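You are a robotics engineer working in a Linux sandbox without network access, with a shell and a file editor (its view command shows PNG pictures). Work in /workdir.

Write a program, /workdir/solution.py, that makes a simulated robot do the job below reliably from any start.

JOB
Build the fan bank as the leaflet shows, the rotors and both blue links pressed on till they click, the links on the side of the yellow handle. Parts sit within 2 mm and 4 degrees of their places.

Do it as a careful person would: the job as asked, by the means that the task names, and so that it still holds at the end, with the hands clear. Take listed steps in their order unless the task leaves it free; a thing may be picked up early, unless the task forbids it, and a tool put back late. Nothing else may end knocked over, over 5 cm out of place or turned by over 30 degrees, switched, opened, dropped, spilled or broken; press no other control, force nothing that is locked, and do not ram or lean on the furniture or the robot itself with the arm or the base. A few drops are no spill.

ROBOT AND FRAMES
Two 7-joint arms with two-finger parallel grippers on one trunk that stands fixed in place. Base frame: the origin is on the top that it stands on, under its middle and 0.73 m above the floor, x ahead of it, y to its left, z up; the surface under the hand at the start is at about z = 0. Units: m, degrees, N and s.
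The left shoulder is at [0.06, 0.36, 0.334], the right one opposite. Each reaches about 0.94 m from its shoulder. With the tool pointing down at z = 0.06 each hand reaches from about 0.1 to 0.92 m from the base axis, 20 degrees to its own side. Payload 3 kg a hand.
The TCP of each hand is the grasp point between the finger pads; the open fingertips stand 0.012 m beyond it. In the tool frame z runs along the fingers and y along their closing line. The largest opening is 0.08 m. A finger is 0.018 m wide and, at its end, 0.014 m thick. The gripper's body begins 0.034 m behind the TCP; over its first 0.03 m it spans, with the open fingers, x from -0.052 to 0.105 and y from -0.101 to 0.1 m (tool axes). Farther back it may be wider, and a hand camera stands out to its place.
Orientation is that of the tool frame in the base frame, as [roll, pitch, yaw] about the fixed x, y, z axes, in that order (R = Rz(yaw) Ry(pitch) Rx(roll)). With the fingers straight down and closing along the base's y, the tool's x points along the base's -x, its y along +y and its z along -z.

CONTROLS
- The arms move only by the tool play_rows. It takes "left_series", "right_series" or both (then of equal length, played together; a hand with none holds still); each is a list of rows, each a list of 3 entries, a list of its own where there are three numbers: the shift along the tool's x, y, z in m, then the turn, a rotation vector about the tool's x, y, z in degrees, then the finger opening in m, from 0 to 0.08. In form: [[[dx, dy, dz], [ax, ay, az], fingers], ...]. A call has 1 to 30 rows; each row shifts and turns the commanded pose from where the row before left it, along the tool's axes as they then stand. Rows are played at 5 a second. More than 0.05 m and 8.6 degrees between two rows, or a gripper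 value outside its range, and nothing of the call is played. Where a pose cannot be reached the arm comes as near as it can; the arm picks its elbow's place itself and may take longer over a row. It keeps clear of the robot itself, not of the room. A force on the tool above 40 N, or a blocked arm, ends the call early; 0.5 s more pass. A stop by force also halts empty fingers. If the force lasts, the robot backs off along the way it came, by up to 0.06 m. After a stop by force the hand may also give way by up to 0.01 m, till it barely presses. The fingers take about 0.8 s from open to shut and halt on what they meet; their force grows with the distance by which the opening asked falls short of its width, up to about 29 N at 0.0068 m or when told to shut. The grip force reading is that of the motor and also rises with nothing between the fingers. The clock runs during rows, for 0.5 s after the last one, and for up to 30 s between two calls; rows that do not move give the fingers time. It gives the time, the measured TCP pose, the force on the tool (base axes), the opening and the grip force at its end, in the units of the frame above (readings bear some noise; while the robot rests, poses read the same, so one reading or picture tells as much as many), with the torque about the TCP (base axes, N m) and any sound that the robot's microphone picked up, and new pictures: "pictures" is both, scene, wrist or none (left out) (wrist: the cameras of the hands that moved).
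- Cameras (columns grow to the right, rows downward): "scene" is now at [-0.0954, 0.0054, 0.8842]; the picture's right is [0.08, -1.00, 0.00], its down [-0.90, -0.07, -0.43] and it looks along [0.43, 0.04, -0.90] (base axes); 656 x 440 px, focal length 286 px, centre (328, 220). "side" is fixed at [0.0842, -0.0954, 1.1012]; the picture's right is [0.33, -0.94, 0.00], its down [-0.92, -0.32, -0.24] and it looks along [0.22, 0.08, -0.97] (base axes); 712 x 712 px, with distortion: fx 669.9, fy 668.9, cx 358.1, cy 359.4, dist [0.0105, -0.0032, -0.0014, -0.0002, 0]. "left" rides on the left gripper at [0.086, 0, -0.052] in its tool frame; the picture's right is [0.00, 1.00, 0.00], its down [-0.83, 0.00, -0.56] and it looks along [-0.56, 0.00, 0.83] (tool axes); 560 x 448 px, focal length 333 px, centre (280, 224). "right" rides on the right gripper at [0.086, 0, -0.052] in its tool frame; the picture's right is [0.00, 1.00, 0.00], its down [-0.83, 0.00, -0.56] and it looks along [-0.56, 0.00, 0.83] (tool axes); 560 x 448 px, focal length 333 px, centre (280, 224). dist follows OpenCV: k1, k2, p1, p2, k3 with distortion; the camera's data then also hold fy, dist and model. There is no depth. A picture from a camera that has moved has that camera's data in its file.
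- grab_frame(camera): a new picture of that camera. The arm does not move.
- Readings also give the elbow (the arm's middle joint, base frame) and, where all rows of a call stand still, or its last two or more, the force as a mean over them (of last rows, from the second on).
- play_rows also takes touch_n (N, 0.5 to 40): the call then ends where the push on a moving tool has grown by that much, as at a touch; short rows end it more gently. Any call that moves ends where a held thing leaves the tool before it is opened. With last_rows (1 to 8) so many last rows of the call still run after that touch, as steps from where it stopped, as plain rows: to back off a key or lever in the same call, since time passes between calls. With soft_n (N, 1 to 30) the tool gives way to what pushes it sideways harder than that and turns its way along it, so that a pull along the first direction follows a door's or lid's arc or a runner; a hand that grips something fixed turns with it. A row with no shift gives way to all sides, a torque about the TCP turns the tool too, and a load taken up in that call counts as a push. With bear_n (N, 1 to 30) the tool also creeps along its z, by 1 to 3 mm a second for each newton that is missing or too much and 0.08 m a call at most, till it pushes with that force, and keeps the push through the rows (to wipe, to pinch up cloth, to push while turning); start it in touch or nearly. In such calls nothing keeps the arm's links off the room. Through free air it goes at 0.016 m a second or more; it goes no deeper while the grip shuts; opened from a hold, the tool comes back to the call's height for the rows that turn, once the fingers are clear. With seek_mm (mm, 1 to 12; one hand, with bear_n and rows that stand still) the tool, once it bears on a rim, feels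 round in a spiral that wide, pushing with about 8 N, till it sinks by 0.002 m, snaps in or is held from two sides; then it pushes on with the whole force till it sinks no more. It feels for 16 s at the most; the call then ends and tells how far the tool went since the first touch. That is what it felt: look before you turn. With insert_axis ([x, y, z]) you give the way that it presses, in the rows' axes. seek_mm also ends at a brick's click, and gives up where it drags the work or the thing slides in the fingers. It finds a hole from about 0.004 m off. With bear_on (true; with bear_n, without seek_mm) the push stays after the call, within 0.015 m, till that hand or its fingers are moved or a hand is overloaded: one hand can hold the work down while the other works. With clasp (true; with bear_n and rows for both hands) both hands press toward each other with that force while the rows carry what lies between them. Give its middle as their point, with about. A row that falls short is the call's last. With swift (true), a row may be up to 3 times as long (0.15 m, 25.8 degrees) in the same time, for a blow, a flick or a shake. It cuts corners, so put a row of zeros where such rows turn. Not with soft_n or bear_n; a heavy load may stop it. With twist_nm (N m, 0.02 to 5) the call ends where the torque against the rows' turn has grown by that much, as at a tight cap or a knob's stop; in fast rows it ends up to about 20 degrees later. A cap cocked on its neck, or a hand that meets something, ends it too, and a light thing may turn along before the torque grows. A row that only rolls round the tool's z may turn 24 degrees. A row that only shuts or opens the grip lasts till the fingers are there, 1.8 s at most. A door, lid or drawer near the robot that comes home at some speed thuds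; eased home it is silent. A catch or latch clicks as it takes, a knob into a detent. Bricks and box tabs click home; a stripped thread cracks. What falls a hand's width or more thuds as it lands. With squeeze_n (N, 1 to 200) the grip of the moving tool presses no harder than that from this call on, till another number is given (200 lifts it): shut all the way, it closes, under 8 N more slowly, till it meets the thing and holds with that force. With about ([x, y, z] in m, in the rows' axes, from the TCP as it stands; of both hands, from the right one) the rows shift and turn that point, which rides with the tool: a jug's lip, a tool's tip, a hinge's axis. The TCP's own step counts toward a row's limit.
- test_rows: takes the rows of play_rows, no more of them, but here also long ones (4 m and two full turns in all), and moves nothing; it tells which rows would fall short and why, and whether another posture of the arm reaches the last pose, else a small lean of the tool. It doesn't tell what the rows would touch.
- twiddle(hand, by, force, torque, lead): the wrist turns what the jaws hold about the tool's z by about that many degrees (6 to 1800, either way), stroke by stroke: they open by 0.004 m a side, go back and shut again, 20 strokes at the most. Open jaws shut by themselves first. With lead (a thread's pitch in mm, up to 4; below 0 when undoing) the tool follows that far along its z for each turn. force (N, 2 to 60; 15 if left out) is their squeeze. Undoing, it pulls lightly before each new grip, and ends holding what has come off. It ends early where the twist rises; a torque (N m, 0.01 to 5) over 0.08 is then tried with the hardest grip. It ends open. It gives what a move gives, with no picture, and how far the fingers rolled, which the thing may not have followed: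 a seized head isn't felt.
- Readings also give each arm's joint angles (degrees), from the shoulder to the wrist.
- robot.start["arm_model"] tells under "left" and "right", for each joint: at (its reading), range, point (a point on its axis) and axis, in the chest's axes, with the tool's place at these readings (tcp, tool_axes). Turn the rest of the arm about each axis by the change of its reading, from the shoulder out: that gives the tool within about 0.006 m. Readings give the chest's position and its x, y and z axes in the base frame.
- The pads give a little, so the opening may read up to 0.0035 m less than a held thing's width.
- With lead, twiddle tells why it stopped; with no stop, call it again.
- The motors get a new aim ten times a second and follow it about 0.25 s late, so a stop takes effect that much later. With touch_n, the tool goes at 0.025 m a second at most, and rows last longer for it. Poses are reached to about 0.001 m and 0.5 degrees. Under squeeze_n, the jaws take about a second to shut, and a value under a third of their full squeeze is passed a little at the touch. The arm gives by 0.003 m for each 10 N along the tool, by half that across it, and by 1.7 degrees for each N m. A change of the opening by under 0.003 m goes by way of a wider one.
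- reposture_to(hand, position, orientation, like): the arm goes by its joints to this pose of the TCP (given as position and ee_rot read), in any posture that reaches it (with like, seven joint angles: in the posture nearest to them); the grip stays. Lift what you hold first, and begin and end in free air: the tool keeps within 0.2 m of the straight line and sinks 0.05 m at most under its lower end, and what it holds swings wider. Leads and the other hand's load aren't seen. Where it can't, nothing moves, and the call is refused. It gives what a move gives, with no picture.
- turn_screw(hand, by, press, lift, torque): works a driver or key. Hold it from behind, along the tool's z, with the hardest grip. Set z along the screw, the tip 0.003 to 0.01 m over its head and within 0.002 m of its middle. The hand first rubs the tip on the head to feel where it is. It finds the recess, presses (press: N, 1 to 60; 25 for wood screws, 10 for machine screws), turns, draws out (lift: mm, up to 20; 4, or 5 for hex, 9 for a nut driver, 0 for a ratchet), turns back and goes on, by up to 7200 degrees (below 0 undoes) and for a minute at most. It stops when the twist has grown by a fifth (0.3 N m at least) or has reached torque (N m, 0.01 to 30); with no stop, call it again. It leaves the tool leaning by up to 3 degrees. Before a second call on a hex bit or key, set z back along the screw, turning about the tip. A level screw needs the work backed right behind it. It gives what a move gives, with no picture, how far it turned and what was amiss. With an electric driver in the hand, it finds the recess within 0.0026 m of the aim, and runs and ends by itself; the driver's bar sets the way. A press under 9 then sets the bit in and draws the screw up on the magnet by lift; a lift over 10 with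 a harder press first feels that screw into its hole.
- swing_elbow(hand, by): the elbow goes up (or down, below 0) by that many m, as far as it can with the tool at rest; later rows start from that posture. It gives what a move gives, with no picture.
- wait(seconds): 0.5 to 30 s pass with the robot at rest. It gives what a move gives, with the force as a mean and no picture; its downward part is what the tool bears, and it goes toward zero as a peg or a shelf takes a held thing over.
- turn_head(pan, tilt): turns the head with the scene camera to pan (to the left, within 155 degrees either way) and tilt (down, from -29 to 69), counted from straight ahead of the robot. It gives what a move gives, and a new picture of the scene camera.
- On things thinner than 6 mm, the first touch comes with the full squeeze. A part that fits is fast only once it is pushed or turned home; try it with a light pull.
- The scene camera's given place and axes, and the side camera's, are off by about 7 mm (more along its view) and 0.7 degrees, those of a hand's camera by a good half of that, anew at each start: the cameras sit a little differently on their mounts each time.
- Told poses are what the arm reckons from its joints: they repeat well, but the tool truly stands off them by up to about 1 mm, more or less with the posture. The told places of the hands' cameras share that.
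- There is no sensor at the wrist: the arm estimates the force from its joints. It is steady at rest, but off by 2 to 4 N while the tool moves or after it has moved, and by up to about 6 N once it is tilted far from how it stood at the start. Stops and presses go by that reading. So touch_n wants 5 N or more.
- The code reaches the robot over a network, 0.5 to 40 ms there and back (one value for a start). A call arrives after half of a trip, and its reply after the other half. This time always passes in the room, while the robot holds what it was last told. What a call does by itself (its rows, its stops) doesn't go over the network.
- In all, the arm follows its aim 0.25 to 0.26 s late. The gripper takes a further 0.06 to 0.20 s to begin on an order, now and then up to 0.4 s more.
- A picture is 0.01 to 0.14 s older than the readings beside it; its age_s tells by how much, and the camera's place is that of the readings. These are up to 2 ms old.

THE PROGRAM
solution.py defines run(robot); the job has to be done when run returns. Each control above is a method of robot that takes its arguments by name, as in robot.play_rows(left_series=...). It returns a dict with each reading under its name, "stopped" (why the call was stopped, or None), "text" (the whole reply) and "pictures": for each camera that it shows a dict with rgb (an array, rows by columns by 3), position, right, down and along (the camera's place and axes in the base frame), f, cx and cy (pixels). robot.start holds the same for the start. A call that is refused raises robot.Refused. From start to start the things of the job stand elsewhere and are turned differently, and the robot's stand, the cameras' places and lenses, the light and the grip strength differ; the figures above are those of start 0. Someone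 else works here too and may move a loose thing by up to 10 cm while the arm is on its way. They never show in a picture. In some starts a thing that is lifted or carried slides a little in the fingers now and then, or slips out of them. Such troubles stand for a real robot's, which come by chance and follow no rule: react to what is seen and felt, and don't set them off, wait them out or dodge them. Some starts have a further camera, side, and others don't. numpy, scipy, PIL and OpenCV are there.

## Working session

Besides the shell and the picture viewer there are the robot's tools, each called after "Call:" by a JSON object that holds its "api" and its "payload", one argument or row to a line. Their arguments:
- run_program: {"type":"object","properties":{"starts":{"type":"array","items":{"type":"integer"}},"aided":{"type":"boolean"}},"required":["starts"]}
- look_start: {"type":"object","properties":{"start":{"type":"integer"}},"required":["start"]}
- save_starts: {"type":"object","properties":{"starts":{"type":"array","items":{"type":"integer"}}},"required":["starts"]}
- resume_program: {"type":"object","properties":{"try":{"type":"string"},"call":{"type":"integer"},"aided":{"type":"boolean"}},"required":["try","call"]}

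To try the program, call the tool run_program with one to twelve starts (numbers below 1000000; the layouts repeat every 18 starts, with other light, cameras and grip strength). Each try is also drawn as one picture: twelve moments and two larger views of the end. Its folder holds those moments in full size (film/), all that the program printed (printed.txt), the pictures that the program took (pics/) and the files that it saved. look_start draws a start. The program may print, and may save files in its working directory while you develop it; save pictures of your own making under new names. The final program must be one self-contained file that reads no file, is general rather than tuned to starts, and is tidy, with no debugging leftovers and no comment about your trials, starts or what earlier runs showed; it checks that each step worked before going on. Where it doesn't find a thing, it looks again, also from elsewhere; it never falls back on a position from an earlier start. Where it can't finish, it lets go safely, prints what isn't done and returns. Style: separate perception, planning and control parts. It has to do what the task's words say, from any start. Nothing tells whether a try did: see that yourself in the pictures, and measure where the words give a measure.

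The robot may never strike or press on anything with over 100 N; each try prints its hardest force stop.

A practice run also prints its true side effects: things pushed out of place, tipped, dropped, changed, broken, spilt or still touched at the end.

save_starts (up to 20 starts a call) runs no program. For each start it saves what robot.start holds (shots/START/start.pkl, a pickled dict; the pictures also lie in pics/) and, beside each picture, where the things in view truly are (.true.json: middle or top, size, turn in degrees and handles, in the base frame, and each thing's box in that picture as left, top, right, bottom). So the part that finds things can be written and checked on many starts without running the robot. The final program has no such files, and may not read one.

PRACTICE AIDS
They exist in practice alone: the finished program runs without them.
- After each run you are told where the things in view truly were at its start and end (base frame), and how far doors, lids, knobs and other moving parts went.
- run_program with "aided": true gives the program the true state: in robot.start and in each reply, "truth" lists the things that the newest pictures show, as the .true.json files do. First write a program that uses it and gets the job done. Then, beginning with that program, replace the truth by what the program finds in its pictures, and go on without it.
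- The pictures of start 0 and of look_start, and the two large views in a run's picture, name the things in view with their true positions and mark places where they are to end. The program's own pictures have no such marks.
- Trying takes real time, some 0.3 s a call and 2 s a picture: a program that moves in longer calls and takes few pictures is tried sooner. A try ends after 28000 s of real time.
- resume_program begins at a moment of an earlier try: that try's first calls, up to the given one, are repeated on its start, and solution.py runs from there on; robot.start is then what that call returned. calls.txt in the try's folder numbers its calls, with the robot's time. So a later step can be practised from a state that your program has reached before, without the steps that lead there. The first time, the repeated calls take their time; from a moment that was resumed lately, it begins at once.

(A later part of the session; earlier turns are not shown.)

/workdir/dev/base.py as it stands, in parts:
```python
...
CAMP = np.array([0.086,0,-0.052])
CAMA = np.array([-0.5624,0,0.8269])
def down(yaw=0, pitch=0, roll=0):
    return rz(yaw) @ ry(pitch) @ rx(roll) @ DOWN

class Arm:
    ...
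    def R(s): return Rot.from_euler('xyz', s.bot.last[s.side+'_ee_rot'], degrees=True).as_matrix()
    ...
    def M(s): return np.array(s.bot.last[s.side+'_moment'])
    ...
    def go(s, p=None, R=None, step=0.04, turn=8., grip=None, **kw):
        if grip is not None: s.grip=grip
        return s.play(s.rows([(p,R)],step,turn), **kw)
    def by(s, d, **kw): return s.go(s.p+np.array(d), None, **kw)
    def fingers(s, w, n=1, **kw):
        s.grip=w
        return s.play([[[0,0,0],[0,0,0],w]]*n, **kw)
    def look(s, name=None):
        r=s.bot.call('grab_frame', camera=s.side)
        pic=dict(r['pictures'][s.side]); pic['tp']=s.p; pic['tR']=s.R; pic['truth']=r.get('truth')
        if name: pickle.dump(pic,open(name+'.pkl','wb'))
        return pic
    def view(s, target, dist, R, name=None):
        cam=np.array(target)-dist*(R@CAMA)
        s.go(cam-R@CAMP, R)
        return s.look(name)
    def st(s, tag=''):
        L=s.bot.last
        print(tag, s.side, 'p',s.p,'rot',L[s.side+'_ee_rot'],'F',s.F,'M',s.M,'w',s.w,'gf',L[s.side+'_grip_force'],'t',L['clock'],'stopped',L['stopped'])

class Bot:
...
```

```bash
cd /workdir
cat > dev/p1_base.py <<'EOF'
import itertools

import cv2
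import numpy as np
from scipy import ndimage
from scipy.optimize import least_squares
from scipy.spatial import ConvexHull
from scipy.spatial.transform import Rotation

MM = 0.001
X, Y, Z = np.eye(3)


# ======================================================================================
# Geometry
# ======================================================================================

def unit(v):
    v = np.asarray(v, float)
    return v / np.maximum(np.linalg.norm(v, axis=-1, keepdims=True), 1e-12)


def dot(a, b):
    return np.sum(a * b, -1)


def apply(R, v):
    return np.einsum("...ij,...j->...i", R, v)


def spin(axis, angle):
    """Rotation matrices about a unit axis, for one angle or an array of angles in radians."""
    x, y, z = axis
    K = np.array([[0, -z, y], [z, 0, -x], [-y, x, 0]])
    a = np.asarray(angle, float)[..., None, None]
    return np.eye(3) + np.sin(a) * K + (1 - np.cos(a)) * (K @ K)


def turn(axis, degrees):
    return spin(axis, np.radians(degrees))


def wrap(degrees, period=360.0):
    return (degrees + period / 2) % period - period / 2


def heading(v):
    return np.degrees(np.arctan2(v[1], v[0]))


def angle_between(u, v):
    return np.degrees(np.arccos(np.clip(unit(u) @ unit(v), -1, 1)))


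def shortest_turn(u, v):
    """The smallest rotation that takes direction u to direction v."""
    return turn(unit(np.cross(u, v)), angle_between(u, v))


class Pose:
    """A rigid placement: position p and rotation matrix R."""

    def __init__(self, p=(0, 0, 0), R=None):
        self.p = np.array(p, float)
        self.R = np.eye(3) if R is None else np.array(R, float)

    def __matmul__(self, other):
        return Pose(self.p + self.R @ other.p, self.R @ other.R)

    def __call__(self, points):
        return np.asarray(points, float) @ self.R.T + self.p

    def inv(self):
        return Pose(-self.R.T @ self.p, self.R.T)

    def shifted(self, by):
        return Pose(self.p + by, self.R)

    def raised(self, by):
        return self.shifted(by * Z)

    def nudged(self, step):
        """Shifted by step[:3] and turned about its own origin by the rotation vector step[3:]."""
        return Pose(self.p + step[:3], Rotation.from_rotvec(step[3:]).as_matrix() @ self.R)

    def step_to(self, other):
        return np.r_[other.p - self.p, Rotation.from_matrix(other.R @ self.R.T).as_rotvec()]

    def gap_to(self, other):
        """Distance in m and angle in degrees to another pose."""
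        step = self.step_to(other)
        return np.linalg.norm(step[:3]), np.degrees(np.linalg.norm(step[3:]))

    @property
    def yaw(self):
        return heading(self.R[:, 0])

    @property
    def tilt(self):
        return angle_between(self.R[:, 2], Z)


def level(p, yaw=0.0):
    return Pose(p, turn(Z, yaw))


def corners(xs, ys, zs):
    """Corners of a box whose bounds are given in mm."""
    return np.array(list(itertools.product(xs, ys, zs)), float) * MM


def circle(radius, z, at=(0, 0), n=24):
    """Points of a level circle whose measures are given in mm."""
    a = np.arange(n) * 2 * np.pi / n
    return np.c_[at[0] + radius * np.cos(a), at[1] + radius * np.sin(a), np.full(n, z)] * MM


def lathe(profile, at=(0, 0), n=24):
    """Vertices of an upright solid of revolution; the profile lists (radius, z) in mm."""
    return np.vstack([circle(radius, z, at, n) for radius, z in profile])


class Solid:
    """A convex body, kept as its bounding planes."""

    def __init__(self, vertices):
        self.vertices = np.asarray(vertices, float)
        planes = np.unique(ConvexHull(self.vertices).equations.round(7), axis=0)
        self.normals, self.offsets = planes[:, :3], planes[:, 3]

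    def distance(self, points):
        """A lower bound of each point's distance, below zero inside."""
        return (points @ self.normals.T + self.offsets).max(-1)

    def hides(self, eye, points, margin):
        """Whether the sight line from the eye to each point passes through the body, grown by the margin."""
        start = self.normals @ eye + self.offsets - margin
        rate = (points - eye) @ self.normals.T
        t = -start / np.where(np.abs(rate) < 1e-12, 1e-12, rate)
        enter = np.where(rate < 0, t, -np.inf).max(1)
        leave = np.where(rate >= 0, t, np.inf).min(1)
        return (enter < leave) & (enter < 1) & (leave > 0)
EOF
cat > dev/p3_edges.py <<'EOF'
# ======================================================================================
# Perception: pictures, and fitting the edges of a model to them
# ======================================================================================

CHANNELS = {
    "light": (0.33, 0.34, 0.33),
    "red": (1.0, -0.7, -0.3),
    "blue": (0.0, -1.0, 1.0),
    "yellow": (0.5, 0.5, -1.0),
    "pink": (0.5, -1.0, 0.5),
    "green": (-1.0, 1.0, 0.0),
}


class View:
    """One picture with the pose of its camera and the bodies that block its sight."""

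    def __init__(self, picture, camera=None, blockers=()):
        self.rgb = np.asarray(picture["rgb"])
        self.told = told_camera(picture)
        self.camera = camera or self.told
        self.focal = np.array([picture["f"], picture.get("fy", picture["f"])], float)
        self.centre = np.array([picture["cx"], picture["cy"]], float) - 0.5
        self.dist = np.array(picture.get("dist", np.zeros(5)), float)
        self.blockers = list(blockers)
        self._channels = {}

    def channel(self, name):
        if name not in self._channels:
            mixed = self.rgb.astype(np.float32) @ np.float32(CHANNELS[name])
            self._channels[name] = cv2.GaussianBlur(mixed, (0, 0), 0.7)
        return self._channels[name]

    def project(self, points, camera=None):
        local = (camera or self.camera).inv()(points)
        depth = np.maximum(local[..., 2], 1e-3)
        x, y = local[..., 0] / depth, local[..., 1] / depth
        if self.dist.any():
            k1, k2, p1, p2, k3 = self.dist
            r2 = np.minimum(x * x + y * y, 2.0)
            gain = 1 + r2 * (k1 + r2 * (k2 + r2 * k3))
            x, y = (x * gain + 2 * p1 * x * y + p2 * (r2 + 2 * x * x),
                    y * gain + 2 * p2 * x * y + p1 * (r2 + 2 * y * y))
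        return np.stack([x, y], -1) * self.focal + self.centre

    def rays(self, pixels):
        K = np.array([[self.focal[0], 0, self.centre[0]], [0, self.focal[1], self.centre[1]], [0, 0, 1]])
        flat = cv2.undistortPoints(np.asarray(pixels, float).reshape(-1, 1, 2), K, self.dist)[:, 0]
        return unit(np.c_[flat, np.ones(len(flat))] @ self.camera.R.T)

    def on_plane(self, pixels, z):
        rays = self.rays(pixels)
        return self.camera.p + rays * ((z - self.camera.p[2]) / np.minimum(rays[:, 2:], -1e-3))

    def sees(self, points, border=3.0):
        pixels = self.project(points)
        seen = np.all((pixels > border) & (pixels < np.array(self.rgb.shape[1::-1]) - 1 - border), 1)
        for pose, solid in self.blockers:
            back = pose.inv()
            seen &= ~solid.hides(back(self.camera.p), back(points), 1.0 * MM)
        return seen

    def sample(self, channel, pixels):
        return ndimage.map_coordinates(self.channel(channel), [pixels[..., 1], pixels[..., 0]],
                                       order=1, mode="nearest")


def told_camera(picture):
    axes = np.stack([picture["right"], picture["down"], picture["along"]], 1)
    return Pose(picture["position"], Rotation.from_matrix(axes).as_matrix())


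class Outline:
    """The outline of a convex cloud of model points, along which a colour channel steps.

    sign is 1 where the channel is higher inside, -1 where it is lower and 0 where either may hold.
    keep picks the stretches that can be trusted; behind lists solids of the same part that may hide it.
    """

    def __init__(self, name, vertices, channel, sign, keep=None, behind=(), spacing=3.0):
        self.name, self.vertices, self.channel, self.sign = name, vertices, channel, sign
        self.keep, self.behind, self.spacing = keep, behind, spacing

    def trace(self, view, pose):
        """Visible points of the outline, in the part's frame, with their outward normals in the picture."""
        world = pose(self.vertices)
        if view.camera.inv()(world)[:, 2].min() < 0.005:
            return np.zeros((0, 3)), np.zeros((0, 2))
        pixels = view.project(world)
        ring = cv2.convexHull(pixels.astype(np.float32), returnPoints=False)[:, 0]
        after = np.roll(ring, -1)
        sides = pixels[after] - pixels[ring]
        ends = np.r_[0, np.cumsum(np.linalg.norm(sides, axis=1))]
        count = int(np.clip(ends[-1] / self.spacing, 12, 200))
        at = (np.arange(count) + 0.5) * ends[-1] / count
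        k = np.clip(np.searchsorted(ends, at) - 1, 0, len(ring) - 1)
        share = ((at - ends[k]) / np.maximum(ends[k + 1] - ends[k], 1e-9))[:, None]
        points = self.vertices[ring[k]] * (1 - share) + self.vertices[after[k]] * share
        normals = unit(sides[k][:, ::-1] * [1, -1])
        eye = pose.inv()(view.camera.p)
        seen = view.sees(pose(points))
        for solid in self.behind:
            seen &= ~solid.hides(eye, points, 0.5 * MM)
        if self.keep:
            seen &= self.keep(points, eye)
        return points[seen], normals[seen]


def find_steps(view, outline, pixels, normals, reach):
    """Offset along each normal to the outline's colour step within reach, and how steep that step is."""
    offsets = np.arange(-reach - 1.5, reach + 1.51, 0.5)
    lines = pixels[:, None] + normals[:, None] * offsets[:, None]
    across = normals[:, None, ::-1] * [1, -1]
    profile = sum(view.sample(outline.channel, lines + side * across) for side in (-0.7, 0, 0.7)) / 3
    slope = (profile[:, :-4] - profile[:, 4:]) / 2
    slope = slope * outline.sign if outline.sign else np.abs(slope)
    offsets = offsets[2:-2]
    inner = slope[:, 1:-1]
    peaks = np.where((inner >= slope[:, :-2]) & (inner >= slope[:, 2:]), inner, 0)
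    best = (np.sqrt(np.maximum(peaks, 0)) / (1 + (offsets[1:-1] / reach) ** 2)).argmax(1)
    rows = np.arange(len(best))
    a, b, c = (slope[rows, best + i] for i in range(3))
    fine = np.clip(0.5 * (a - c) / np.minimum(a - 2 * b + c, -1e-6), -0.5, 0.5)
    return offsets[best + 1] + 0.5 * fine, peaks[rows, best]


class Matches:
    """Points of a model's outlines, each with the place in a picture where its edge was found."""

    def __init__(self, view, outlines, pose, reach):
        self.view = view
        parts = [(np.zeros((0, 3)), np.zeros((0, 2)), np.zeros((0, 2)), np.zeros(0), np.zeros(0, "U8"))]
        for outline in outlines:
            points, normals = outline.trace(view, pose)
            if len(points):
                pixels = view.project(pose(points))
                offset, steepness = find_steps(view, outline, pixels, normals, reach)
                parts.append((points, normals, pixels + normals * offset[:, None],
                              np.clip((steepness - 1.5) / 4.0, 0, 1), np.full(len(points), outline.name)))
        self.points, self.normals, self.found, self.weights, self.names = map(np.concatenate, zip(*parts))

    def misses(self, pose, camera=None):
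        return dot(self.view.project(pose(self.points), camera) - self.found, self.normals)

    def hits(self, pose, name=None):
        """For each point, or each one of the named outlines, whether its edge lies where the pose says."""
        hit = (np.abs(self.misses(pose)) < 1.0) & (self.weights > 0.1)
        return hit if name is None else hit[self.names == name]


class Fit:
    """A part's pose as fitted to a picture, with the evidence for it."""

    def __init__(self, pose, matches):
        self.pose, self.matches = pose, matches

    def share(self, name=None, least=8):
        hits = self.matches.hits(self.pose, name)
        return hits.sum() / max(len(hits), least)


def spread(shift, height, tilt, yaw):
    """How far a guess may be off: sideways and up in mm, in tilt and yaw in degrees."""
    return np.r_[np.array([shift, shift, height]) * MM, np.radians([tilt, tilt, yaw])]


def fit_model(view, outlines, guess, doubt, reaches=(8, 5, 3, 2, 2), start=None):
    """Pull a model's outlines onto the picture's edges; doubt tells how firmly the guess holds each freedom."""
    pose = start or guess
    prior = np.diag(1 / np.asarray(doubt) ** 2)
    for reach in reaches:
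        matches = Matches(view, outlines, pose, reach)
        if len(matches.points) < 6:
            break
        base = matches.misses(pose)
        J = np.stack([(matches.misses(pose.nudged(1e-5 * e)) - base) / 1e-5 for e in np.eye(6)], 1)
        drift, step = guess.step_to(pose), np.zeros(6)
        for cut in np.array([1.5, 1.0, 0.7, 0.6]) * reach:
            trust = matches.weights * np.maximum(1 - ((base + J @ step) / cut) ** 2, 0) ** 2
            step = -np.linalg.solve(J.T @ (J * trust[:, None]) + prior, J.T @ (trust * base) + prior @ drift)
        pose = pose.nudged(step)
    return Fit(pose, Matches(view, outlines, pose, 2))
EOF
cat > dev/tools.py <<'EOF'
import pickle,glob,os,json
np.set_printoptions(precision=3,suppress=True,linewidth=170)
def draw(view,outlines,pose,sc=2,box=None,found=True):
    im=cv2.resize(view.rgb[...,::-1],None,fx=sc,fy=sc,interpolation=cv2.INTER_CUBIC)
    m=Matches(view,outlines,pose,2); px=view.project(pose(m.points)); h=m.hits(pose)
    for p,ok in zip(px,h):
        q=(p+0.5)*sc-0.5
        cv2.circle(im,(int(q[0]*16),int(q[1]*16)),14,(0,255,0) if ok else (0,0,255),-1,cv2.LINE_AA,4)
    if box is not None and len(px):
        c=(px.min(0)+px.max(0))/2*sc; w,h=box
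        im=cv2.getRectSubPix(im,(w,h),(float(c[0]),float(c[1])))
    return im[::-1,::-1].copy()
def grid(ims,cols,name='a'):
    H=max(i.shape[0] for i in ims);W=max(i.shape[1] for i in ims)
    ims=[cv2.copyMakeBorder(i,0,H-i.shape[0],0,W-i.shape[1],0) for i in ims]
    while len(ims)%cols: ims.append(np.zeros_like(ims[0]))
    cv2.imwrite('/workdir/v/'+name+'.png',np.vstack([np.hstack(ims[i:i+cols]) for i in range(0,len(ims),cols)]))
def load(f): return pickle.load(open(f,'rb'))
def ps(p): return '%s rpy %s'%((p.p*1000).round(2),Rotation.from_matrix(p.R).as_euler('xyz',degrees=True).round(2))
EOF
cat > dev/e3.py <<'EOF'
def run(robot):
    b=Bot(robot,False); L,R=b.L,b.R
    R.go([0.45,-0.35,0.3],down())
    L.go([0.40,0.10,0.34],down())
    def shot(arm,t,d,Rm,name):
        cam=np.array(t)-d*(Rm@CAMA)
        arm.go(cam-Rm@CAMP,Rm); arm.fingers(0.08,1)
        if b.last['stopped']: print(name,b.last['stopped'])
        arm.look(name)
    C=[0.296,-0.015,0.02]
    i=0
    for yaw,pitch,d in ((0,0,0.22),(0,25,0.22),(-45,0,0.22),(-90,0,0.22),(-135,0,0.2),(-180,0,0.2),(-180,-20,0.2),(-90,0,0.16),(0,0,0.16),(40,0,0.2)):
        shot(L,C,d,down(yaw,pitch),'c%d'%i); i+=1
    for i,(t,yaw,pitch,d) in enumerate((([0.42,-0.015,0.03],0,0,0.17),([0.42,-0.015,0.03],0,15,0.2),([0.42,0.03,0.03],-60,0,0.2),([0.42,-0.015,0.03],-90,0,0.2),([0.40,-0.015,0.03],-170,0,0.2))):
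        shot(L,t,d,down(yaw,pitch),'f%d'%i)
    H=[0.383,0.248,0.03]
    for i,(yaw,pitch,d) in enumerate(((-170,0,0.15),(-90,0,0.15),(0,0,0.15),(0,30,0.15),(0,0,0.22))):
        shot(L,H,d,down(yaw,pitch),'h%d'%i)
    L.go([0.45,0.35,0.3],down())
    for i,(yaw,pitch,d) in enumerate(((0,0,0.22),(90,0,0.22),(170,0,0.2),(90,0,0.16))):
        shot(R,C,d,down(yaw,pitch),'rc%d'%i)
    for i,(yaw,pitch,d) in enumerate(((120,0,0.125),(60,0,0.125),(0,0,0.125),(-60,0,0.125),(0,30,0.13))):
        shot(R,[0.39,-0.203,0.02],d,down(yaw,pitch),'l%d'%i)
    for i,(yaw,pitch,d) in enumerate(((0,0,0.14),(50,0,0.14),(0,-15,0.15))):
        shot(R,[0.475,-0.245,0.02],d,down(yaw,pitch),'k%d'%i)
    for i,(yaw,pitch,d) in enumerate(((0,0,0.14),(70,0,0.14),(0,30,0.14),(0,-15,0.15))):
        shot(R,[0.405,-0.35,0.03],d,down(yaw,pitch),'r%d'%i)
    R.go([0.42,-0.3,0.2],down())
    for w in (0.08,0.04,0.02,0.0):
        R.fingers(w,3); R.look('w%d'%int(w*1000)); R.st()
    # clearance of the tilted hand over the board
    for pitch in (0,40,48,56,-25,-32,-40):
        R.go([0.39,-0.275,0.13],down(90 if False else 0,pitch))
        R.go([0.39 if pitch>0 else 0.47,-0.29 if pitch<=0 else -0.28,0.08],down(0,pitch)) if False else None
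    R.go([0.42,-0.3,0.2],down())
    L.fingers(0.0,2)
    L.go([0.48,0.40,0.15],down())
    for yaw,pitch in ((0,0),(0,40),(0,48),(0,56),(180,-25),(180,-32),(180,-40)):
        Rm=down(-yaw+(0.01 if yaw else 0),pitch)
        L.go([0.50,0.52,0.12],None); L.go(None,Rm)
        L.go([0.50,0.52,0.05],Rm); L.by([0,0,-0.05],touch_n=6); L.st('tilt %d'%pitch)
        L.by([0,0,0.08])
EOF
cat dev/kin.py dev/base.py dev/e3.py > solution.py
```

```text
(no output)
```

Call:
{"api": "run_program", "payload": {
  "starts": [0],
  "aided": true
}}

```text
start 0: the program ran to its end; ended at 170 s after 165 calls; force stops 0; side effects: none; picture: runs/004_start0/film.png
truly, at the start (base frame, m): dust filter middle [0.446, -0.015, 0.032], turned -90.0 degrees; fan housing middle [0.192, 0.234, 0.023], turned 23.0 degrees; fan housing middle [0.351, 0.384, 0.027], turned -101.0 degrees; fan housing middle [0.383, 0.248, 0.027], turned -21.0 degrees; pink rotor middle [0.28, -0.24, 0.024], turned -90.0 degrees; pink rotor middle [0.28, -0.36, 0.024], turned -90.0 degrees; pink rotor middle [0.405, -0.35, 0.024], turned -90.0 degrees; blue link middle [0.442, -0.42, 0.019], turned 162.0 degrees; blue link middle [0.39, -0.203, 0.019], turned -150.0 degrees; fan leaflet middle [0.63, -0.015, 0.133], turned -90.0 degrees; teal work board middle [0.36, -0.015, 0.012], turned -90.0 degrees; fan carrier middle [0.296, -0.015, 0.024], turned -90.0 degrees
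truly, at the end (base frame, m): dust filter middle [0.446, -0.015, 0.032], turned -90.0 degrees; fan housing middle [0.192, 0.234, 0.023], turned 23.0 degrees; fan housing middle [0.351, 0.384, 0.027], turned -101.0 degrees; fan housing middle [0.383, 0.248, 0.027], turned -21.0 degrees; pink rotor middle [0.28, -0.24, 0.024], turned -90.0 degrees; pink rotor middle [0.28, -0.36, 0.024], turned -90.0 degrees; pink rotor middle [0.405, -0.35, 0.024], turned -90.0 degrees; blue link middle [0.442, -0.42, 0.019], turned 162.0 degrees; blue link middle [0.39, -0.203, 0.019], turned -150.0 degrees; teal work board middle [0.36, -0.015, 0.012], turned -90.0 degrees; fan carrier middle [0.296, -0.015, 0.024], turned -90.0 degrees; fan leaflet middle [0.63, -0.015, 0.133], turned -90.0 degrees; folded grey shorts middle [0.299, 0.863, 0.024], turned -89.0 degrees; folded black shorts middle [0.303, 0.867, 0.008], turned -91.0 degrees
f 0.0 t 106.3 stopped None
 right p [ 0.42   -0.2992  0.1999] rot [-179.8, 0.0, 179.7] F [-0.5 -1.1 -1.2] M [ 0.17 -0.08 -0.03] w 0.04 gf 0.1 t 108.0 stopped None
 right p [ 0.42   -0.2992  0.1999] rot [-179.8, 0.0, 179.7] F [-0.5 -1.  -1.2] M [ 0.17 -0.1  -0.06] w 0.02 gf 0.1 t 109.5 stopped None
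 right p [ 0.42   -0.2992  0.1999] rot [-179.8, 0.0, 179.7] F [-0.6 -1.  -1.2] M [ 0.18 -0.11 -0.02] w 0.0 gf 22.8 t 111.0 stopped None
tilt 0 left p [0.5002 0.5195 0.0123] rot [179.9, 0.0, -180.0] F [-1.2  0.2  2.5] M [-0.27  0.02 -0.35] w 0.0 gf 22.7 t 130.1 stopped stopped in row 2 (left hand): the force on the tool changed by as much as was asked; the commanded pose now lies on the row's line, as far along as the tool got
tilt 40 left p [0.5009 0.5197 0.0154] rot [179.7, -40.3, -180.0] F [1.1 0.7 1.5] M [-0.05  0.07 -0.26] w 0.0 gf 22.7 t 136.7 stopped stopped in row 2 (left hand): the force on the tool changed by as much as was asked; the commanded pose now lies on the row's line, as far along as the tool got
tilt 48 left p [0.5008 0.5195 0.0146] rot [-179.8, -48.1, 179.8] F [-0.7 -0.2  3.2] M [-0.16 -0.35 -0.46] w 0.0 gf 23.2 t 142.1 stopped stopped in row 2 (left hand): the force on the tool changed by as much as was asked; the commanded pose now lies on the row's line, as far along as the tool got
tilt 56 left p [0.4998 0.5204 0.0181] rot [-179.5, -56.0, 179.4] F [ 0.4 -1.1  0.9] M [-0.04 -0.14 -0.68] w 0.0 gf 22.9 t 147.7 stopped stopped in row 2 (left hand): the force on the tool changed by as much as was asked; the commanded pose now lies on the row's line, as far along as the tool got
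tilt -25 left p [0.5006 0.5194 0.0149] rot [-179.9, 25.2, 0.1] F [0.4 0.9 0.7] M [-0.14 -0.16 -0.15] w 0.0 gf 23.0 t 157.7 stopped stopped in row 2 (left hand): the force on the tool changed by as much as was asked; the commanded pose now lies on the row's line, as far along as the tool got
tilt -32 left p [0.501  0.5194 0.0151] rot [-180.0, 31.9, 0.0] F [-0.3 -0.3  1.2] M [ 0.08 -0.12 -0.3 ] w 0.0 gf 22.4 t 163.3 stopped stopped in row 2 (left hand): the force on the tool changed by as much as was asked; the commanded pose now lies on the row's line, as far along as the tool got
tilt -40 left p [0.4999 0.5209 0.0242] rot [-179.7, 40.2, -0.1] F [-0.2  0.7  2.4] M [-0.04 -0.36 -0.36] w 0.0 gf 23.2 t 168.7 stopped stopped in row 2 (left hand): the force on the tool changed by as much as was asked; the commanded pose now lies on the row's line, as far along as the tool got
```

```bash
cd /workdir
cat > dev/t_cal.py <<'EOF'
for f in ('p1_base','p3_edges','tools'): exec(open(f'/workdir/dev/{f}.py').read())
D='/workdir/runs/004_start0/'
def fingers(pic,w=80):
    T=Pose(pic['tp'],pic['tR']); out=[]
    for s in (1,-1):
        out.append((T,Solid(np.vstack([corners((-10,10),(s*(w/2-2),s*(w/2+15)),(-10,12)),corners((-12,12),(s*(w/2+8),s*(w/2+28)),(-37,))]))))
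    return out
def pins(g):
    pitch,hole,row,r,h1,h2,r2=g
    return [(sx*row/2,k*pitch+sy*hole/2) for sx in(-1,1) for k in(-1,0,1) for sy in(-1,1)]
def pinverts(g):
    pitch,hole,row,r,h1,h2,r2=g
    return [lathe([(r,0),(r,h1),(r2,h2)],at,16) for at in pins(g)]
g0=np.array([93.5,82.5,82.5,2.0,12,16,1.0])
def init(v,guess,g):
    red=v.channel('red'); n,lab,st,cen=cv2.connectedComponentsWithStats((red>35).astype(np.uint8))
    cen=cen[1:][(st[1:,4]>10)&(st[1:,4]<700)]
    P=v.project(guess(np.array([[*a,7] for a in pins(g)])*MM))
    best=None
    for c in cen:
        for p in P:
            d=c-p
            if np.linalg.norm(d)<25:
                s=np.minimum(np.linalg.norm(P[:,None]+d-cen[None],axis=2).min(1),6).sum()
                if best is None or s<best[0]: best=(s,d)
    d=best[1]; dep=v.camera.inv()(guess.p)[2]
    return guess.shifted(v.camera.R@np.r_[d/v.focal*dep,0])
res={}
g=g0.copy()
for side,names in (('L',['c%d'%i for i in range(10)]),('R',['rc%d'%i for i in range(4)])):
    views=[View(load(D+n+'.pkl'),None,fingers(load(D+n+'.pkl'))) for n in names]
    C0=level([0.295,-0.015,0.017])
    out=[Outline('pin',v,'red',1,spacing=2) for v in pinverts(g)]
    poses=[fit_model(v,out,C0,spread(20,20,5,5),start=init(v,C0,g)).pose for v in views]
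    x=np.zeros(12+7)
    for it in range(4):
        V=pinverts(g); data=[]
        for v,p in zip(views,poses):
            per=[]
            for k,vv in enumerate(V):
                m=Matches(v,[Outline('pin',vv,'red',1,spacing=2)],p,2.5); ok=m.weights>0.5
                if ok.sum()>5: per.append((k,m.normals[ok],m.found[ok]))
            data.append(per)
        def f(x,free=False):
            gg=g0+x[12:19]*1000*(1 if side=='L' else 0) if side=='L' else g
            V=pinverts(gg); C=C0.nudged(x[:6]); M=Pose().nudged(x[6:12]); r=[]
            for v,per in zip(views,data):
                for k,n,fo in per:
                    px=v.project(C(V[k]),v.told@M)
                    r.append((px@n.T).max(0)-dot(fo,n))
            return np.concatenate(r)
        s=least_squares(f,x,loss='soft_l1',f_scale=0.5,x_scale=1e-3,diff_step=None); x=s.x
        if side=='L': g=g0+x[12:]*1000
        C=C0.nudged(x[:6]); M=Pose().nudged(x[6:12])
        for v in views: v.camera=v.told@M
        out=[Outline('pin',v,'red',1,spacing=2) for v in pinverts(g)]
        poses=[fit_model(v,out,p,spread(20,20,5,5),start=C if it else C).pose for v,p in zip(views,poses)]
        print(side,'rms',s.fun.std().round(3),'g',g,'C',ps(C),'M',ps(M))
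    for n,p in zip(names,poses): print(n,ps(p))
    res[side]=(M.p,M.R)
    if side=='L': grid([draw(v,out,C,1.5) for v in views[:4]],2)
pickle.dump(res,open('/workdir/dev/mount0.pkl','wb'))
EOF
python3 dev/t_cal.py
```

```text
L rms 0.633 g [94.348 82.764 82.826  1.841 11.564 14.483  1.056] C [299.73 -15.75  19.63] rpy [-0.04 -0.13 -0.06] M [ 1.83 -1.12  1.82] rpy [-0.38 -0.2  -0.35]
L rms 0.319 g [94.374 82.787 82.866  1.881 11.486 14.428  1.078] C [299.73 -15.75  19.58] rpy [-0.04 -0.07 -0.06] M [ 1.83 -1.14  1.81] rpy [-0.38 -0.2  -0.36]
L rms 0.322 g [94.372 82.785 82.864  1.881 11.511 14.433  1.07 ] C [299.73 -15.75  19.58] rpy [-0.04 -0.09 -0.07] M [ 1.83 -1.15  1.82] rpy [-0.38 -0.2  -0.35]
L rms 0.321 g [94.373 82.785 82.865  1.88  11.542 14.435  1.065] C [299.73 -15.75  19.59] rpy [-0.04 -0.09 -0.07] M [ 1.83 -1.14  1.81] rpy [-0.38 -0.2  -0.35]
c0 [299.67 -15.74  19.54] rpy [-0.04 -0.15 -0.05]
c1 [299.7  -15.58  19.53] rpy [-0.06 -0.05 -0.07]
c2 [299.71 -15.81  19.64] rpy [-0.08 -0.14 -0.09]
c3 [299.65 -15.86  19.53] rpy [-0.01 -0.05 -0.07]
c4 [299.68 -15.73  19.68] rpy [-0.07 -0.1  -0.08]
c5 [299.77 -15.8   19.39] rpy [-0.04  0.1  -0.06]
c6 [299.83 -15.78  19.6 ] rpy [-0.06 -0.09 -0.05]
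c7 [299.77 -15.7   19.68] rpy [ 0.   -0.05 -0.08]
c8 [299.78 -15.8   19.57] rpy [-0.04 -0.11 -0.08]
c9 [299.84 -15.64  19.52] rpy [-0.08 -0.18 -0.08]
R rms 0.286 g [94.373 82.785 82.865  1.88  11.542 14.435  1.065] C [299.7  -15.28  25.46] rpy [-0.06 -0.07 -0.03] M [-4.78  6.41 -0.57] rpy [-0.01 -0.11 -0.31]
R rms 0.287 g [94.373 82.785 82.865  1.88  11.542 14.435  1.065] C [299.69 -15.29  24.27] rpy [-0.05 -0.07 -0.05] M [-4.74  5.71  0.41] rpy [-0.02 -0.12 -0.3 ]
R rms 0.287 g [94.373 82.785 82.865  1.88  11.542 14.435  1.065] C [299.7  -15.29  24.26] rpy [-0.06 -0.07 -0.05] M [-4.74  5.72  0.42] rpy [-0.02 -0.12 -0.3 ]
R rms 0.287 g [94.373 82.785 82.865  1.88  11.542 14.435  1.065] C [299.7  -15.29  24.26] rpy [-0.06 -0.07 -0.05] M [-4.74  5.72  0.42] rpy [-0.02 -0.12 -0.3 ]
rc0 [299.76 -15.33  24.36] rpy [-0.03 -0.15 -0.05]
rc1 [299.59 -15.22  23.98] rpy [ 0.01  0.01 -0.05]
rc2 [299.77 -15.25  24.28] rpy [-0.07 -0.1  -0.05]
rc3 [299.7  -15.31  24.28] rpy [-0.12 -0.04 -0.02]
```

```bash
cd /workdir; cat > dev/t_dim.py <<'EOF'
for f in ('p1_base','p3_edges','tools'): exec(open(f'/workdir/dev/{f}.py').read())
D='/workdir/runs/004_start0/'
mo=load('/workdir/dev/mount0.pkl'); M={k:Pose(*v) for k,v in mo.items()}
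# move the right mount along the tool's z so that both arms agree on the carrier's height
M['R']=M['R'].shifted(np.array([0,-0.5624,0.8269])*(24.26-19.59)*MM)
print(ps(M['R']))
def fingers(pic,w=80):
    T=Pose(pic['tp'],pic['tR']); out=[]
    for s in (1,-1):
        out.append((T,Solid(np.vstack([corners((-10,10),(s*(w/2-2),s*(w/2+15)),(-10,12)),corners((-12,12),(s*(w/2+8),s*(w/2+28)),(-37,))]))))
    return out
def V(n,side):
    p=load(D+n+'.pkl'); return View(p,told_camera(p)@M[side],fingers(p))
def dimfit(views,build,g0,P0,names,reaches=(6,4,3,2,2),free=(1,1,1,1,1,1)):
    g0=np.array(g0,float); x=np.zeros(6+len(g0)); free=np.array(free)
    for reach in reaches:
        out=build(g0+x[6:]*1000); P=P0.nudged(x[:6]*free); data=[]
        for v in views:
            for k,o in enumerate(out):
                m=Matches(v,[o],P,reach); ok=m.weights>0.3
                if ok.sum()>3: data.append((v,k,m.normals[ok],m.found[ok]))
        def f(x):
            out=build(g0+x[6:]*1000); P=P0.nudged(x[:6]*free)
            return np.concatenate([(v.project(P(out[k].vertices))@n.T).max(0)-dot(fo,n) for v,k,n,fo in data]+[x*100])
        s=least_squares(f,x,loss='cauchy',f_scale=reach/4,x_scale=1e-3); x=s.x
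    g=g0+x[6:]*1000; P=P0.nudged(x[:6]*free)
    print('med',np.median(np.abs(s.fun)).round(3),ps(P),dict(zip(names.split(),g.round(2).tolist())))
    return build(g),P
def rrect(a,b,r,z,at=(0,0)):
    return np.vstack([circle(r,z,(at[0]+sx*(a/2-r),at[1]+sy*(b/2-r)),16) for sx in (-1,1) for sy in (-1,1)])
if __name__=='__main__':
    ims=[]
    # housing, origin at the middle of its top face
    def hous(g):
        w,rc,bore,hp,hr,sr,sz0,sz1,sz2,sr2,dr,dz=g
        o=[Outline('top',rrect(w,w,rc,0),'light',1),Outline('bore',circle(bore,0,n=72),'light',-1)]
        o+=[Outline('hole',circle(hr,0,(sx*hp/2,sy*hp/2)),'light',-1,spacing=1.5) for sx in(-1,1) for sy in (-1,1)]
        o+=[Outline('hub',lathe([(sr,sz0),(sr,sz1),(sr2,sz2)],n=36),'red',1,spacing=2)]
        return o
    vs=[V('h%d'%i,'L') for i in range(5)]
    o,P=dimfit(vs,hous,[92,3,42.8,82.5,2.2,9.5,-21,-13,-10,8,14,-21],level([0.383,0.248,0.039],-20.5),'w rc bore hp hr sr sz0 sz1 sz2 sr2 dr dz')
    ims+=[draw(vs[i],o,P,2,(600,560)) for i in (0,2,3)]
    def filt(g):
        x0,x1,L,hr,hx0,hx1,hl,hz0,hz1=g
        o=[Outline('plate',corners((x0,x1),(-L/2,L/2),(-3,0)),'green',-1)]
        o+=[Outline('hole',circle(hr,0,(sx*41.25,k*94+sy*41.25)),'light',-1,spacing=1.5) for sx in(-1,1) for k in(-1,0,1) for sy in (-1,1)]
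        o+=[Outline('handle',corners((hx0,hx1),(-hl/2,hl/2),(hz0,hz1)),'yellow',1)]
        return o
    vs=[V('f%d'%i,'L') for i in range(5)]
    o,P=dimfit(vs,filt,[-48,48,288,2.7,-58,-48,50,-3,15],level([0.450,-0.0155,0.026],0),'x0 x1 L hr hx0 hx1 hl hz0 hz1')
    ims+=[draw(vs[i],o,P,1.1,(600,560)) for i in (0,3,4)]
    def link(g):
        a,b,h,pp,r0,r1,z1,r2,z2=g
        body=corners((-a/2,a/2),(-b/2,b/2),(0,h))
        return [Outline('body',body,'blue',1,spacing=2)]+[Outline('pin',lathe([(r0,0),(r1,-z1),(r1,-z1-1),(r2,-z2)],(s*pp/2,0),12),'yellow',1,behind=[Solid(body)],spacing=1.5) for s in(-1,1)]
    vs=[V('l%d'%i,'R') for i in range(5)]
    R0=turn(Z,-150)@turn(X,90)
    o,P=dimfit(vs,link,[26,9,13,11.5,1.3,1.8,2.5,0.6,7],Pose(np.array([0.390,-0.203,0.0185])+R0@[0,0,-0.003],R0),'a b h pp r0 r1 z1 r2 z2',reaches=(8,6,4,3,2,2))
    ims+=[draw(vs[i],o,P,5,(600,400)) for i in (0,1,3)]
    grid(ims,3)
EOF
python3 dev/t_dim.py
```

```text
[-4.74  3.09  4.28] rpy [-0.02 -0.12 -0.3 ]
med 0.177 [382.74 247.19  39.1 ] rpy [  0.1   -0.03 -20.53] {'w': 92.71, 'rc': 3.12, 'bore': 43.77, 'hp': 82.88, 'hr': 2.11, 'sr': 9.72, 'sz0': -25.26, 'sz1': -10.1, 'sz2': -7.33, 'sr2': 7.67, 'dr': 14.0, 'dz': -21.0}
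med 0.283 [451.89 -15.77  26.21] rpy [-0.06  0.07 -0.08] {'x0': -47.78, 'x1': 48.19, 'L': 288.33, 'hr': 2.47, 'hx0': -60.01, 'hx1': -48.32, 'hl': 49.83, 'hz0': -2.22, 'hz1': 14.59}
med 0.243 [ 391.42 -205.86   18.93] rpy [  90.48   -0.27 -148.95] {'a': 25.72, 'b': 8.08, 'h': 12.76, 'pp': 11.6, 'r0': 1.31, 'r1': 1.45, 'z1': 4.21, 'r2': 0.51, 'z2': 7.03}
```

View /workdir/v/a.png

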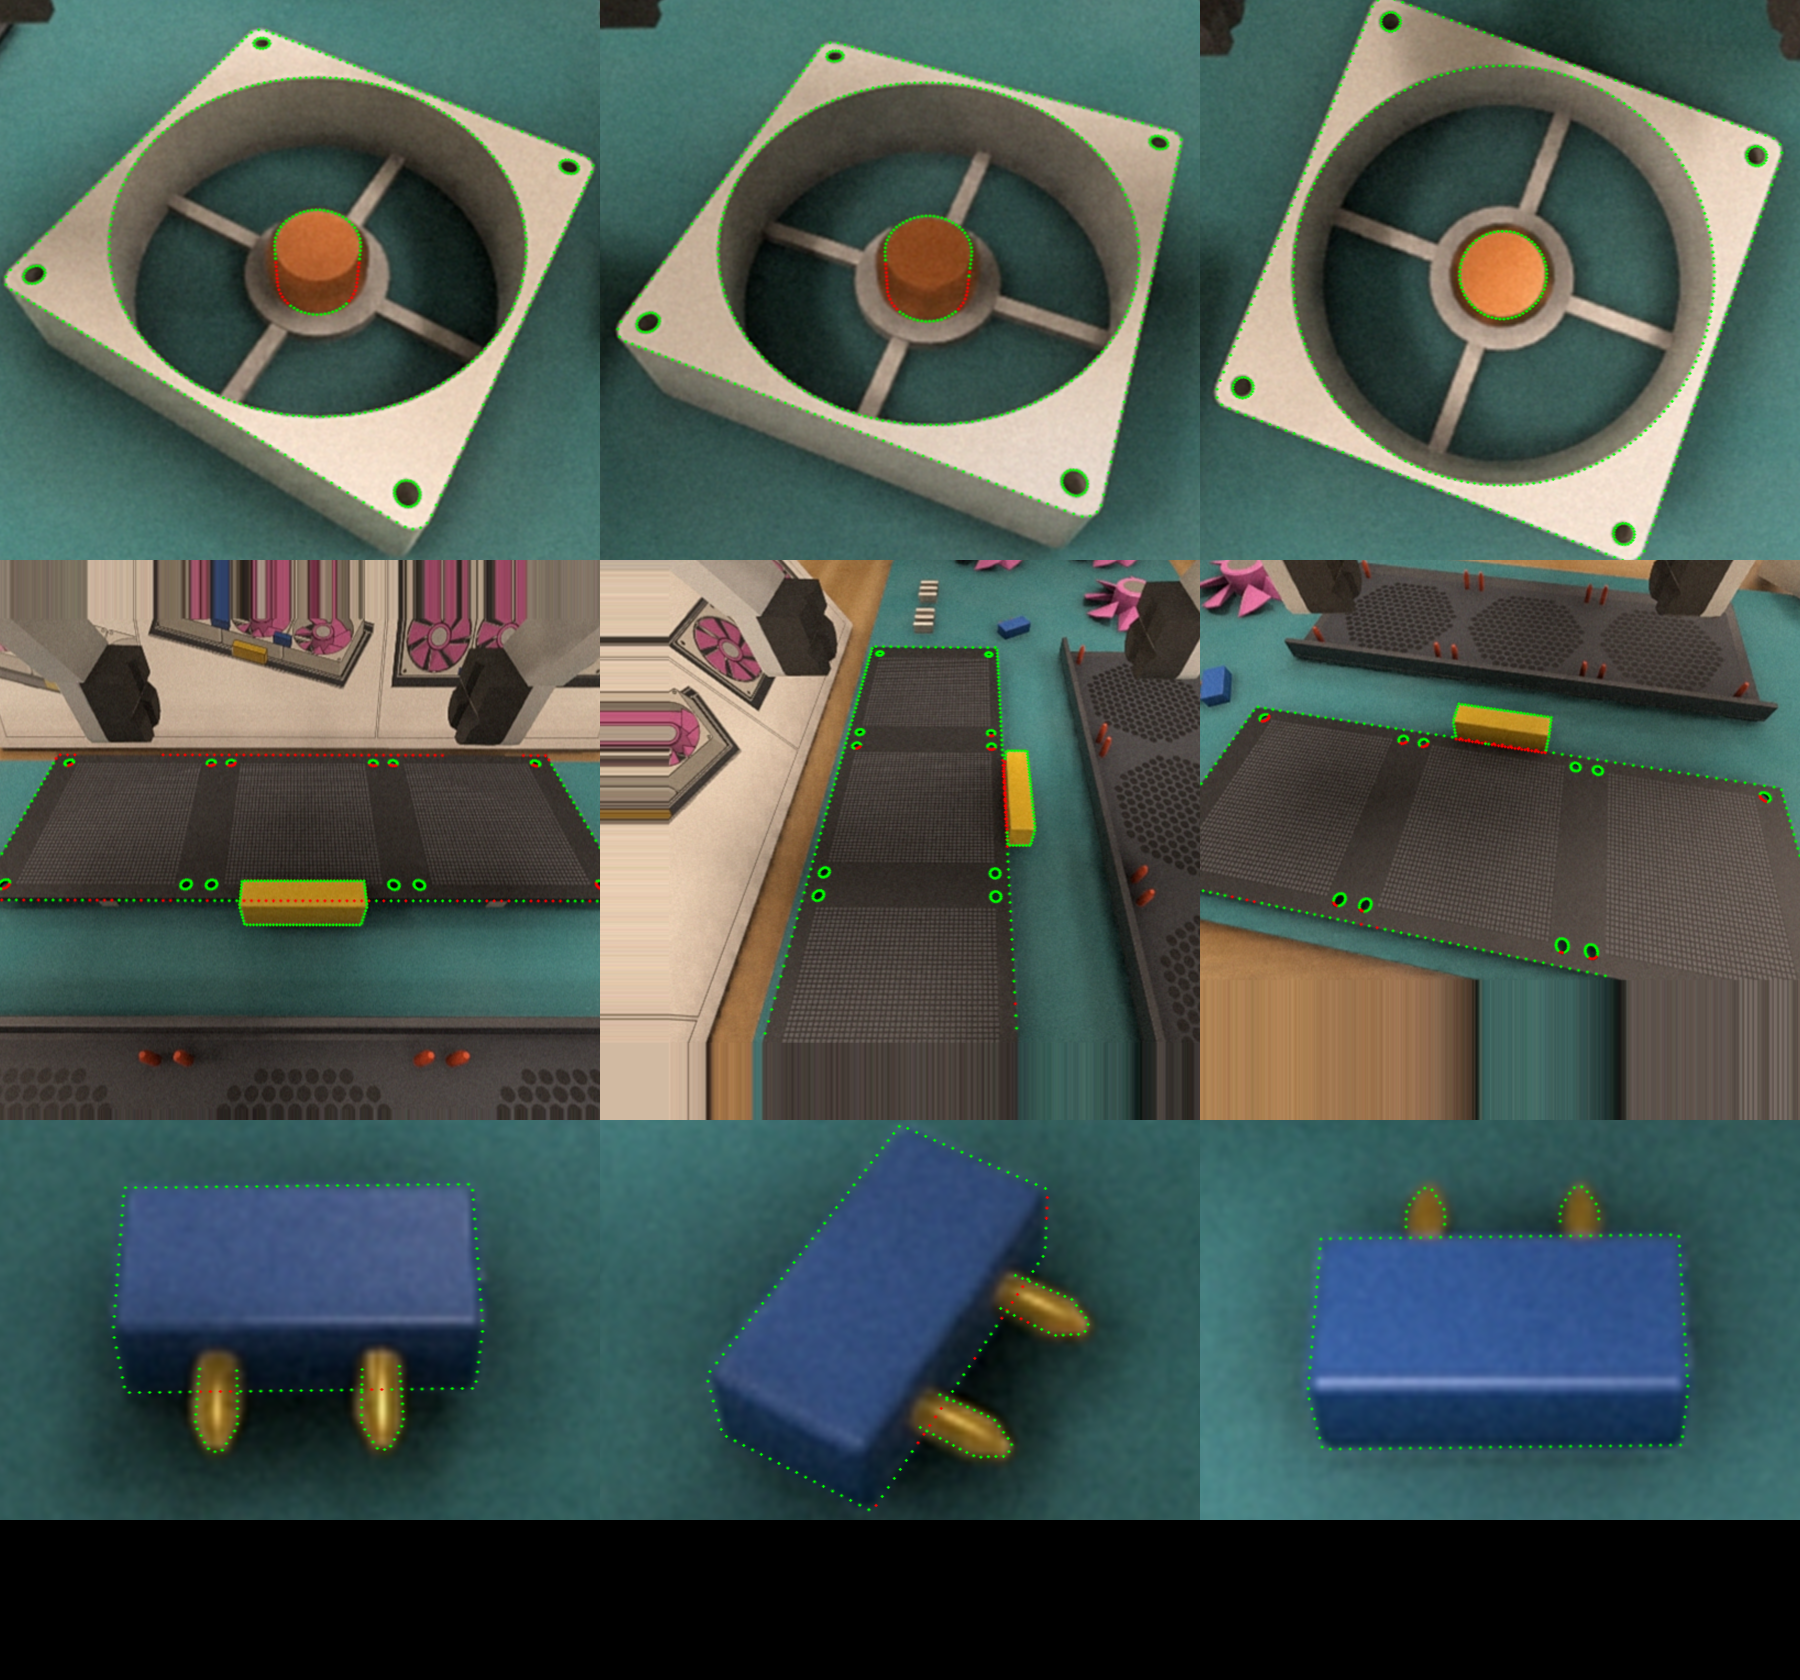

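```bash
cd /workdir; cat > dev/t_dim2.py <<'EOF'
__name__='x'
exec(open('/workdir/dev/t_dim.py').read())
ims=[]
def hub(g):
    sr,sz0,sz1,sz2,sr2,dr=g
    s=lathe([(sr,sz0),(sr,sz1),(sr2,sz2)],n=36)
    return [Outline('hub',s,'red',1,spacing=2),Outline('top',circle(sr2,sz2,n=36),'light',0,spacing=2),Outline('disc',lathe([(dr,-25),(dr,sz0)],n=36),'light',1,behind=[Solid(s)])]
vs=[V('h%d'%i,'L') for i in range(5)]
o,P=dimfit(vs,hub,[11.3,-22,-13,-10,9.5,16.5],level([0.38274,0.24719,0.0391],-20.5),'sr sz0 sz1 sz2 sr2 dr',free=(0,)*6)
ims+=[draw(vs[i],o,P,4,(450,400)) for i in (0,1,2,3)]
def rot(g):
    lr,hr,hz=g
    return [Outline('label',circle(lr,0,n=48),'pink',-1,spacing=2),Outline('cap',lathe([(hr-0.8,0),(hr,-0.8)],n=48),'light',0,spacing=2)]
vs=[V('r%d'%i,'R') for i in range(4)]
o,P=dimfit(vs,rot,[11,15.5,0],level([0.405,-0.35,0.034],0),'lr hr hz',free=(1,1,1,0,0,0))
ims+=[draw(vs[i],o,P,2.0,(450,400)) for i in (0,1,2,3)]
def rack(g):
    l,t,p,q,h=g
    return [Outline('rib',corners((-l/2,l/2),(s*q/2+k*p-t/2,s*q/2+k*p+t/2),(0,h)),'green',-1,spacing=2) for s in(-1,1) for k in(-1,0,1)]
vs=[V('k%d'%i,'R') for i in range(3)]
for v in vs[:1]:
    w=v.channel('light'); n,lab,st,cen=cv2.connectedComponentsWithStats((w>130).astype(np.uint8))
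    c=v.on_plane(cen[1:][(st[1:,4]>50)&(st[1:,4]<700)],0.023); print(c)
o,P=dimfit(vs,rack,[16,3,11,50,9],level([0.48,-0.24,0.014],0),'l t p q h',free=(1,1,0,0,0,1))
ims+=[draw(vs[i],o,P,1.6,(450,400)) for i in (0,1,2)]
def car(g):
    x0,x1,L,lx=g
    return [Outline('plate',np.vstack([corners((x0,x1),(-L/2,L/2),(-5,0)),corners((lx,x1),(-L/2,L/2),(15,))]),'green',-1)]
vs=[V('c%d'%i,'L') for i in range(10)]
o,P=dimfit(vs,car,[-62,54,304,51],level([0.29973,-0.01575,0.0196],-0.07),'x0 x1 L lx',free=(0,)*6)
ims+=[draw(vs[0],o,P,0.85,(450,400))]
import sys; sys.path.insert(0,'/workdir/dev')
for w in (80,40,20,0):
    p=load(D+'w%d.pkl'%w); v=View(p,told_camera(p)@M['R']); T=Pose(p['tp'],p['tR'])
    im=cv2.resize(p['rgb'][...,::-1],None,fx=2,fy=2,interpolation=cv2.INTER_CUBIC); im=(255*(im/255)**0.6).astype(np.uint8)
    for s in (1,-1):
        C=corners((-9,9),(s*w/2,s*(w/2+14)),(-9,12)); px=(v.project(T(C))+0.5)*2
        for i in range(8):
            for j in range(i):
                if bin(i^j).count('1')==1: cv2.line(im,tuple(px[i].astype(int)),tuple(px[j].astype(int)),(0,255,0),1)
    x=int(v.project(T([0,0.04*w/80,0]))[0]*2)
    ims.append(im[496:896,max(0,x-225):x+225][::-1,::-1].copy())
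grid(ims,4)
EOF
python3 dev/t_dim2.py
```

```text
[-4.74  3.09  4.28] rpy [-0.02 -0.12 -0.3 ]
med 0.264 [382.74 247.19  39.1 ] rpy [  0.    0.  -20.5] {'sr': 11.6, 'sz0': -20.85, 'sz1': -21.59, 'sz2': -9.98, 'sr2': 9.67, 'dr': 17.18}
med 0.337 [ 405.11 -350.16   34.4 ] rpy [0. 0. 0.] {'lr': 11.15, 'hr': 16.11, 'hz': 0.0}
[[ 0.464 -0.271  0.023]
 [ 0.464 -0.26   0.023]
 [ 0.464 -0.249  0.023]
 [ 0.464 -0.221  0.023]
 [ 0.464 -0.21   0.023]
 [ 0.464 -0.199  0.023]
 [ 0.514 -0.239  0.023]
 [ 0.606 -0.179  0.023]
 [ 0.644 -0.121  0.023]
 [ 0.639 -0.119  0.023]
 [ 0.657 -0.146  0.023]]
med 0.211 [ 475.27 -237.7    14.  ] rpy [ 0.    0.   -0.14] {'l': 17.52, 't': 9.27, 'p': 11.1, 'q': 50.23, 'h': 8.17}
med 0.475 [299.73 -15.75  19.6 ] rpy [ 0.    0.   -0.07] {'x0': -61.48, 'x1': 51.81, 'L': 297.66, 'lx': 52.26}
```

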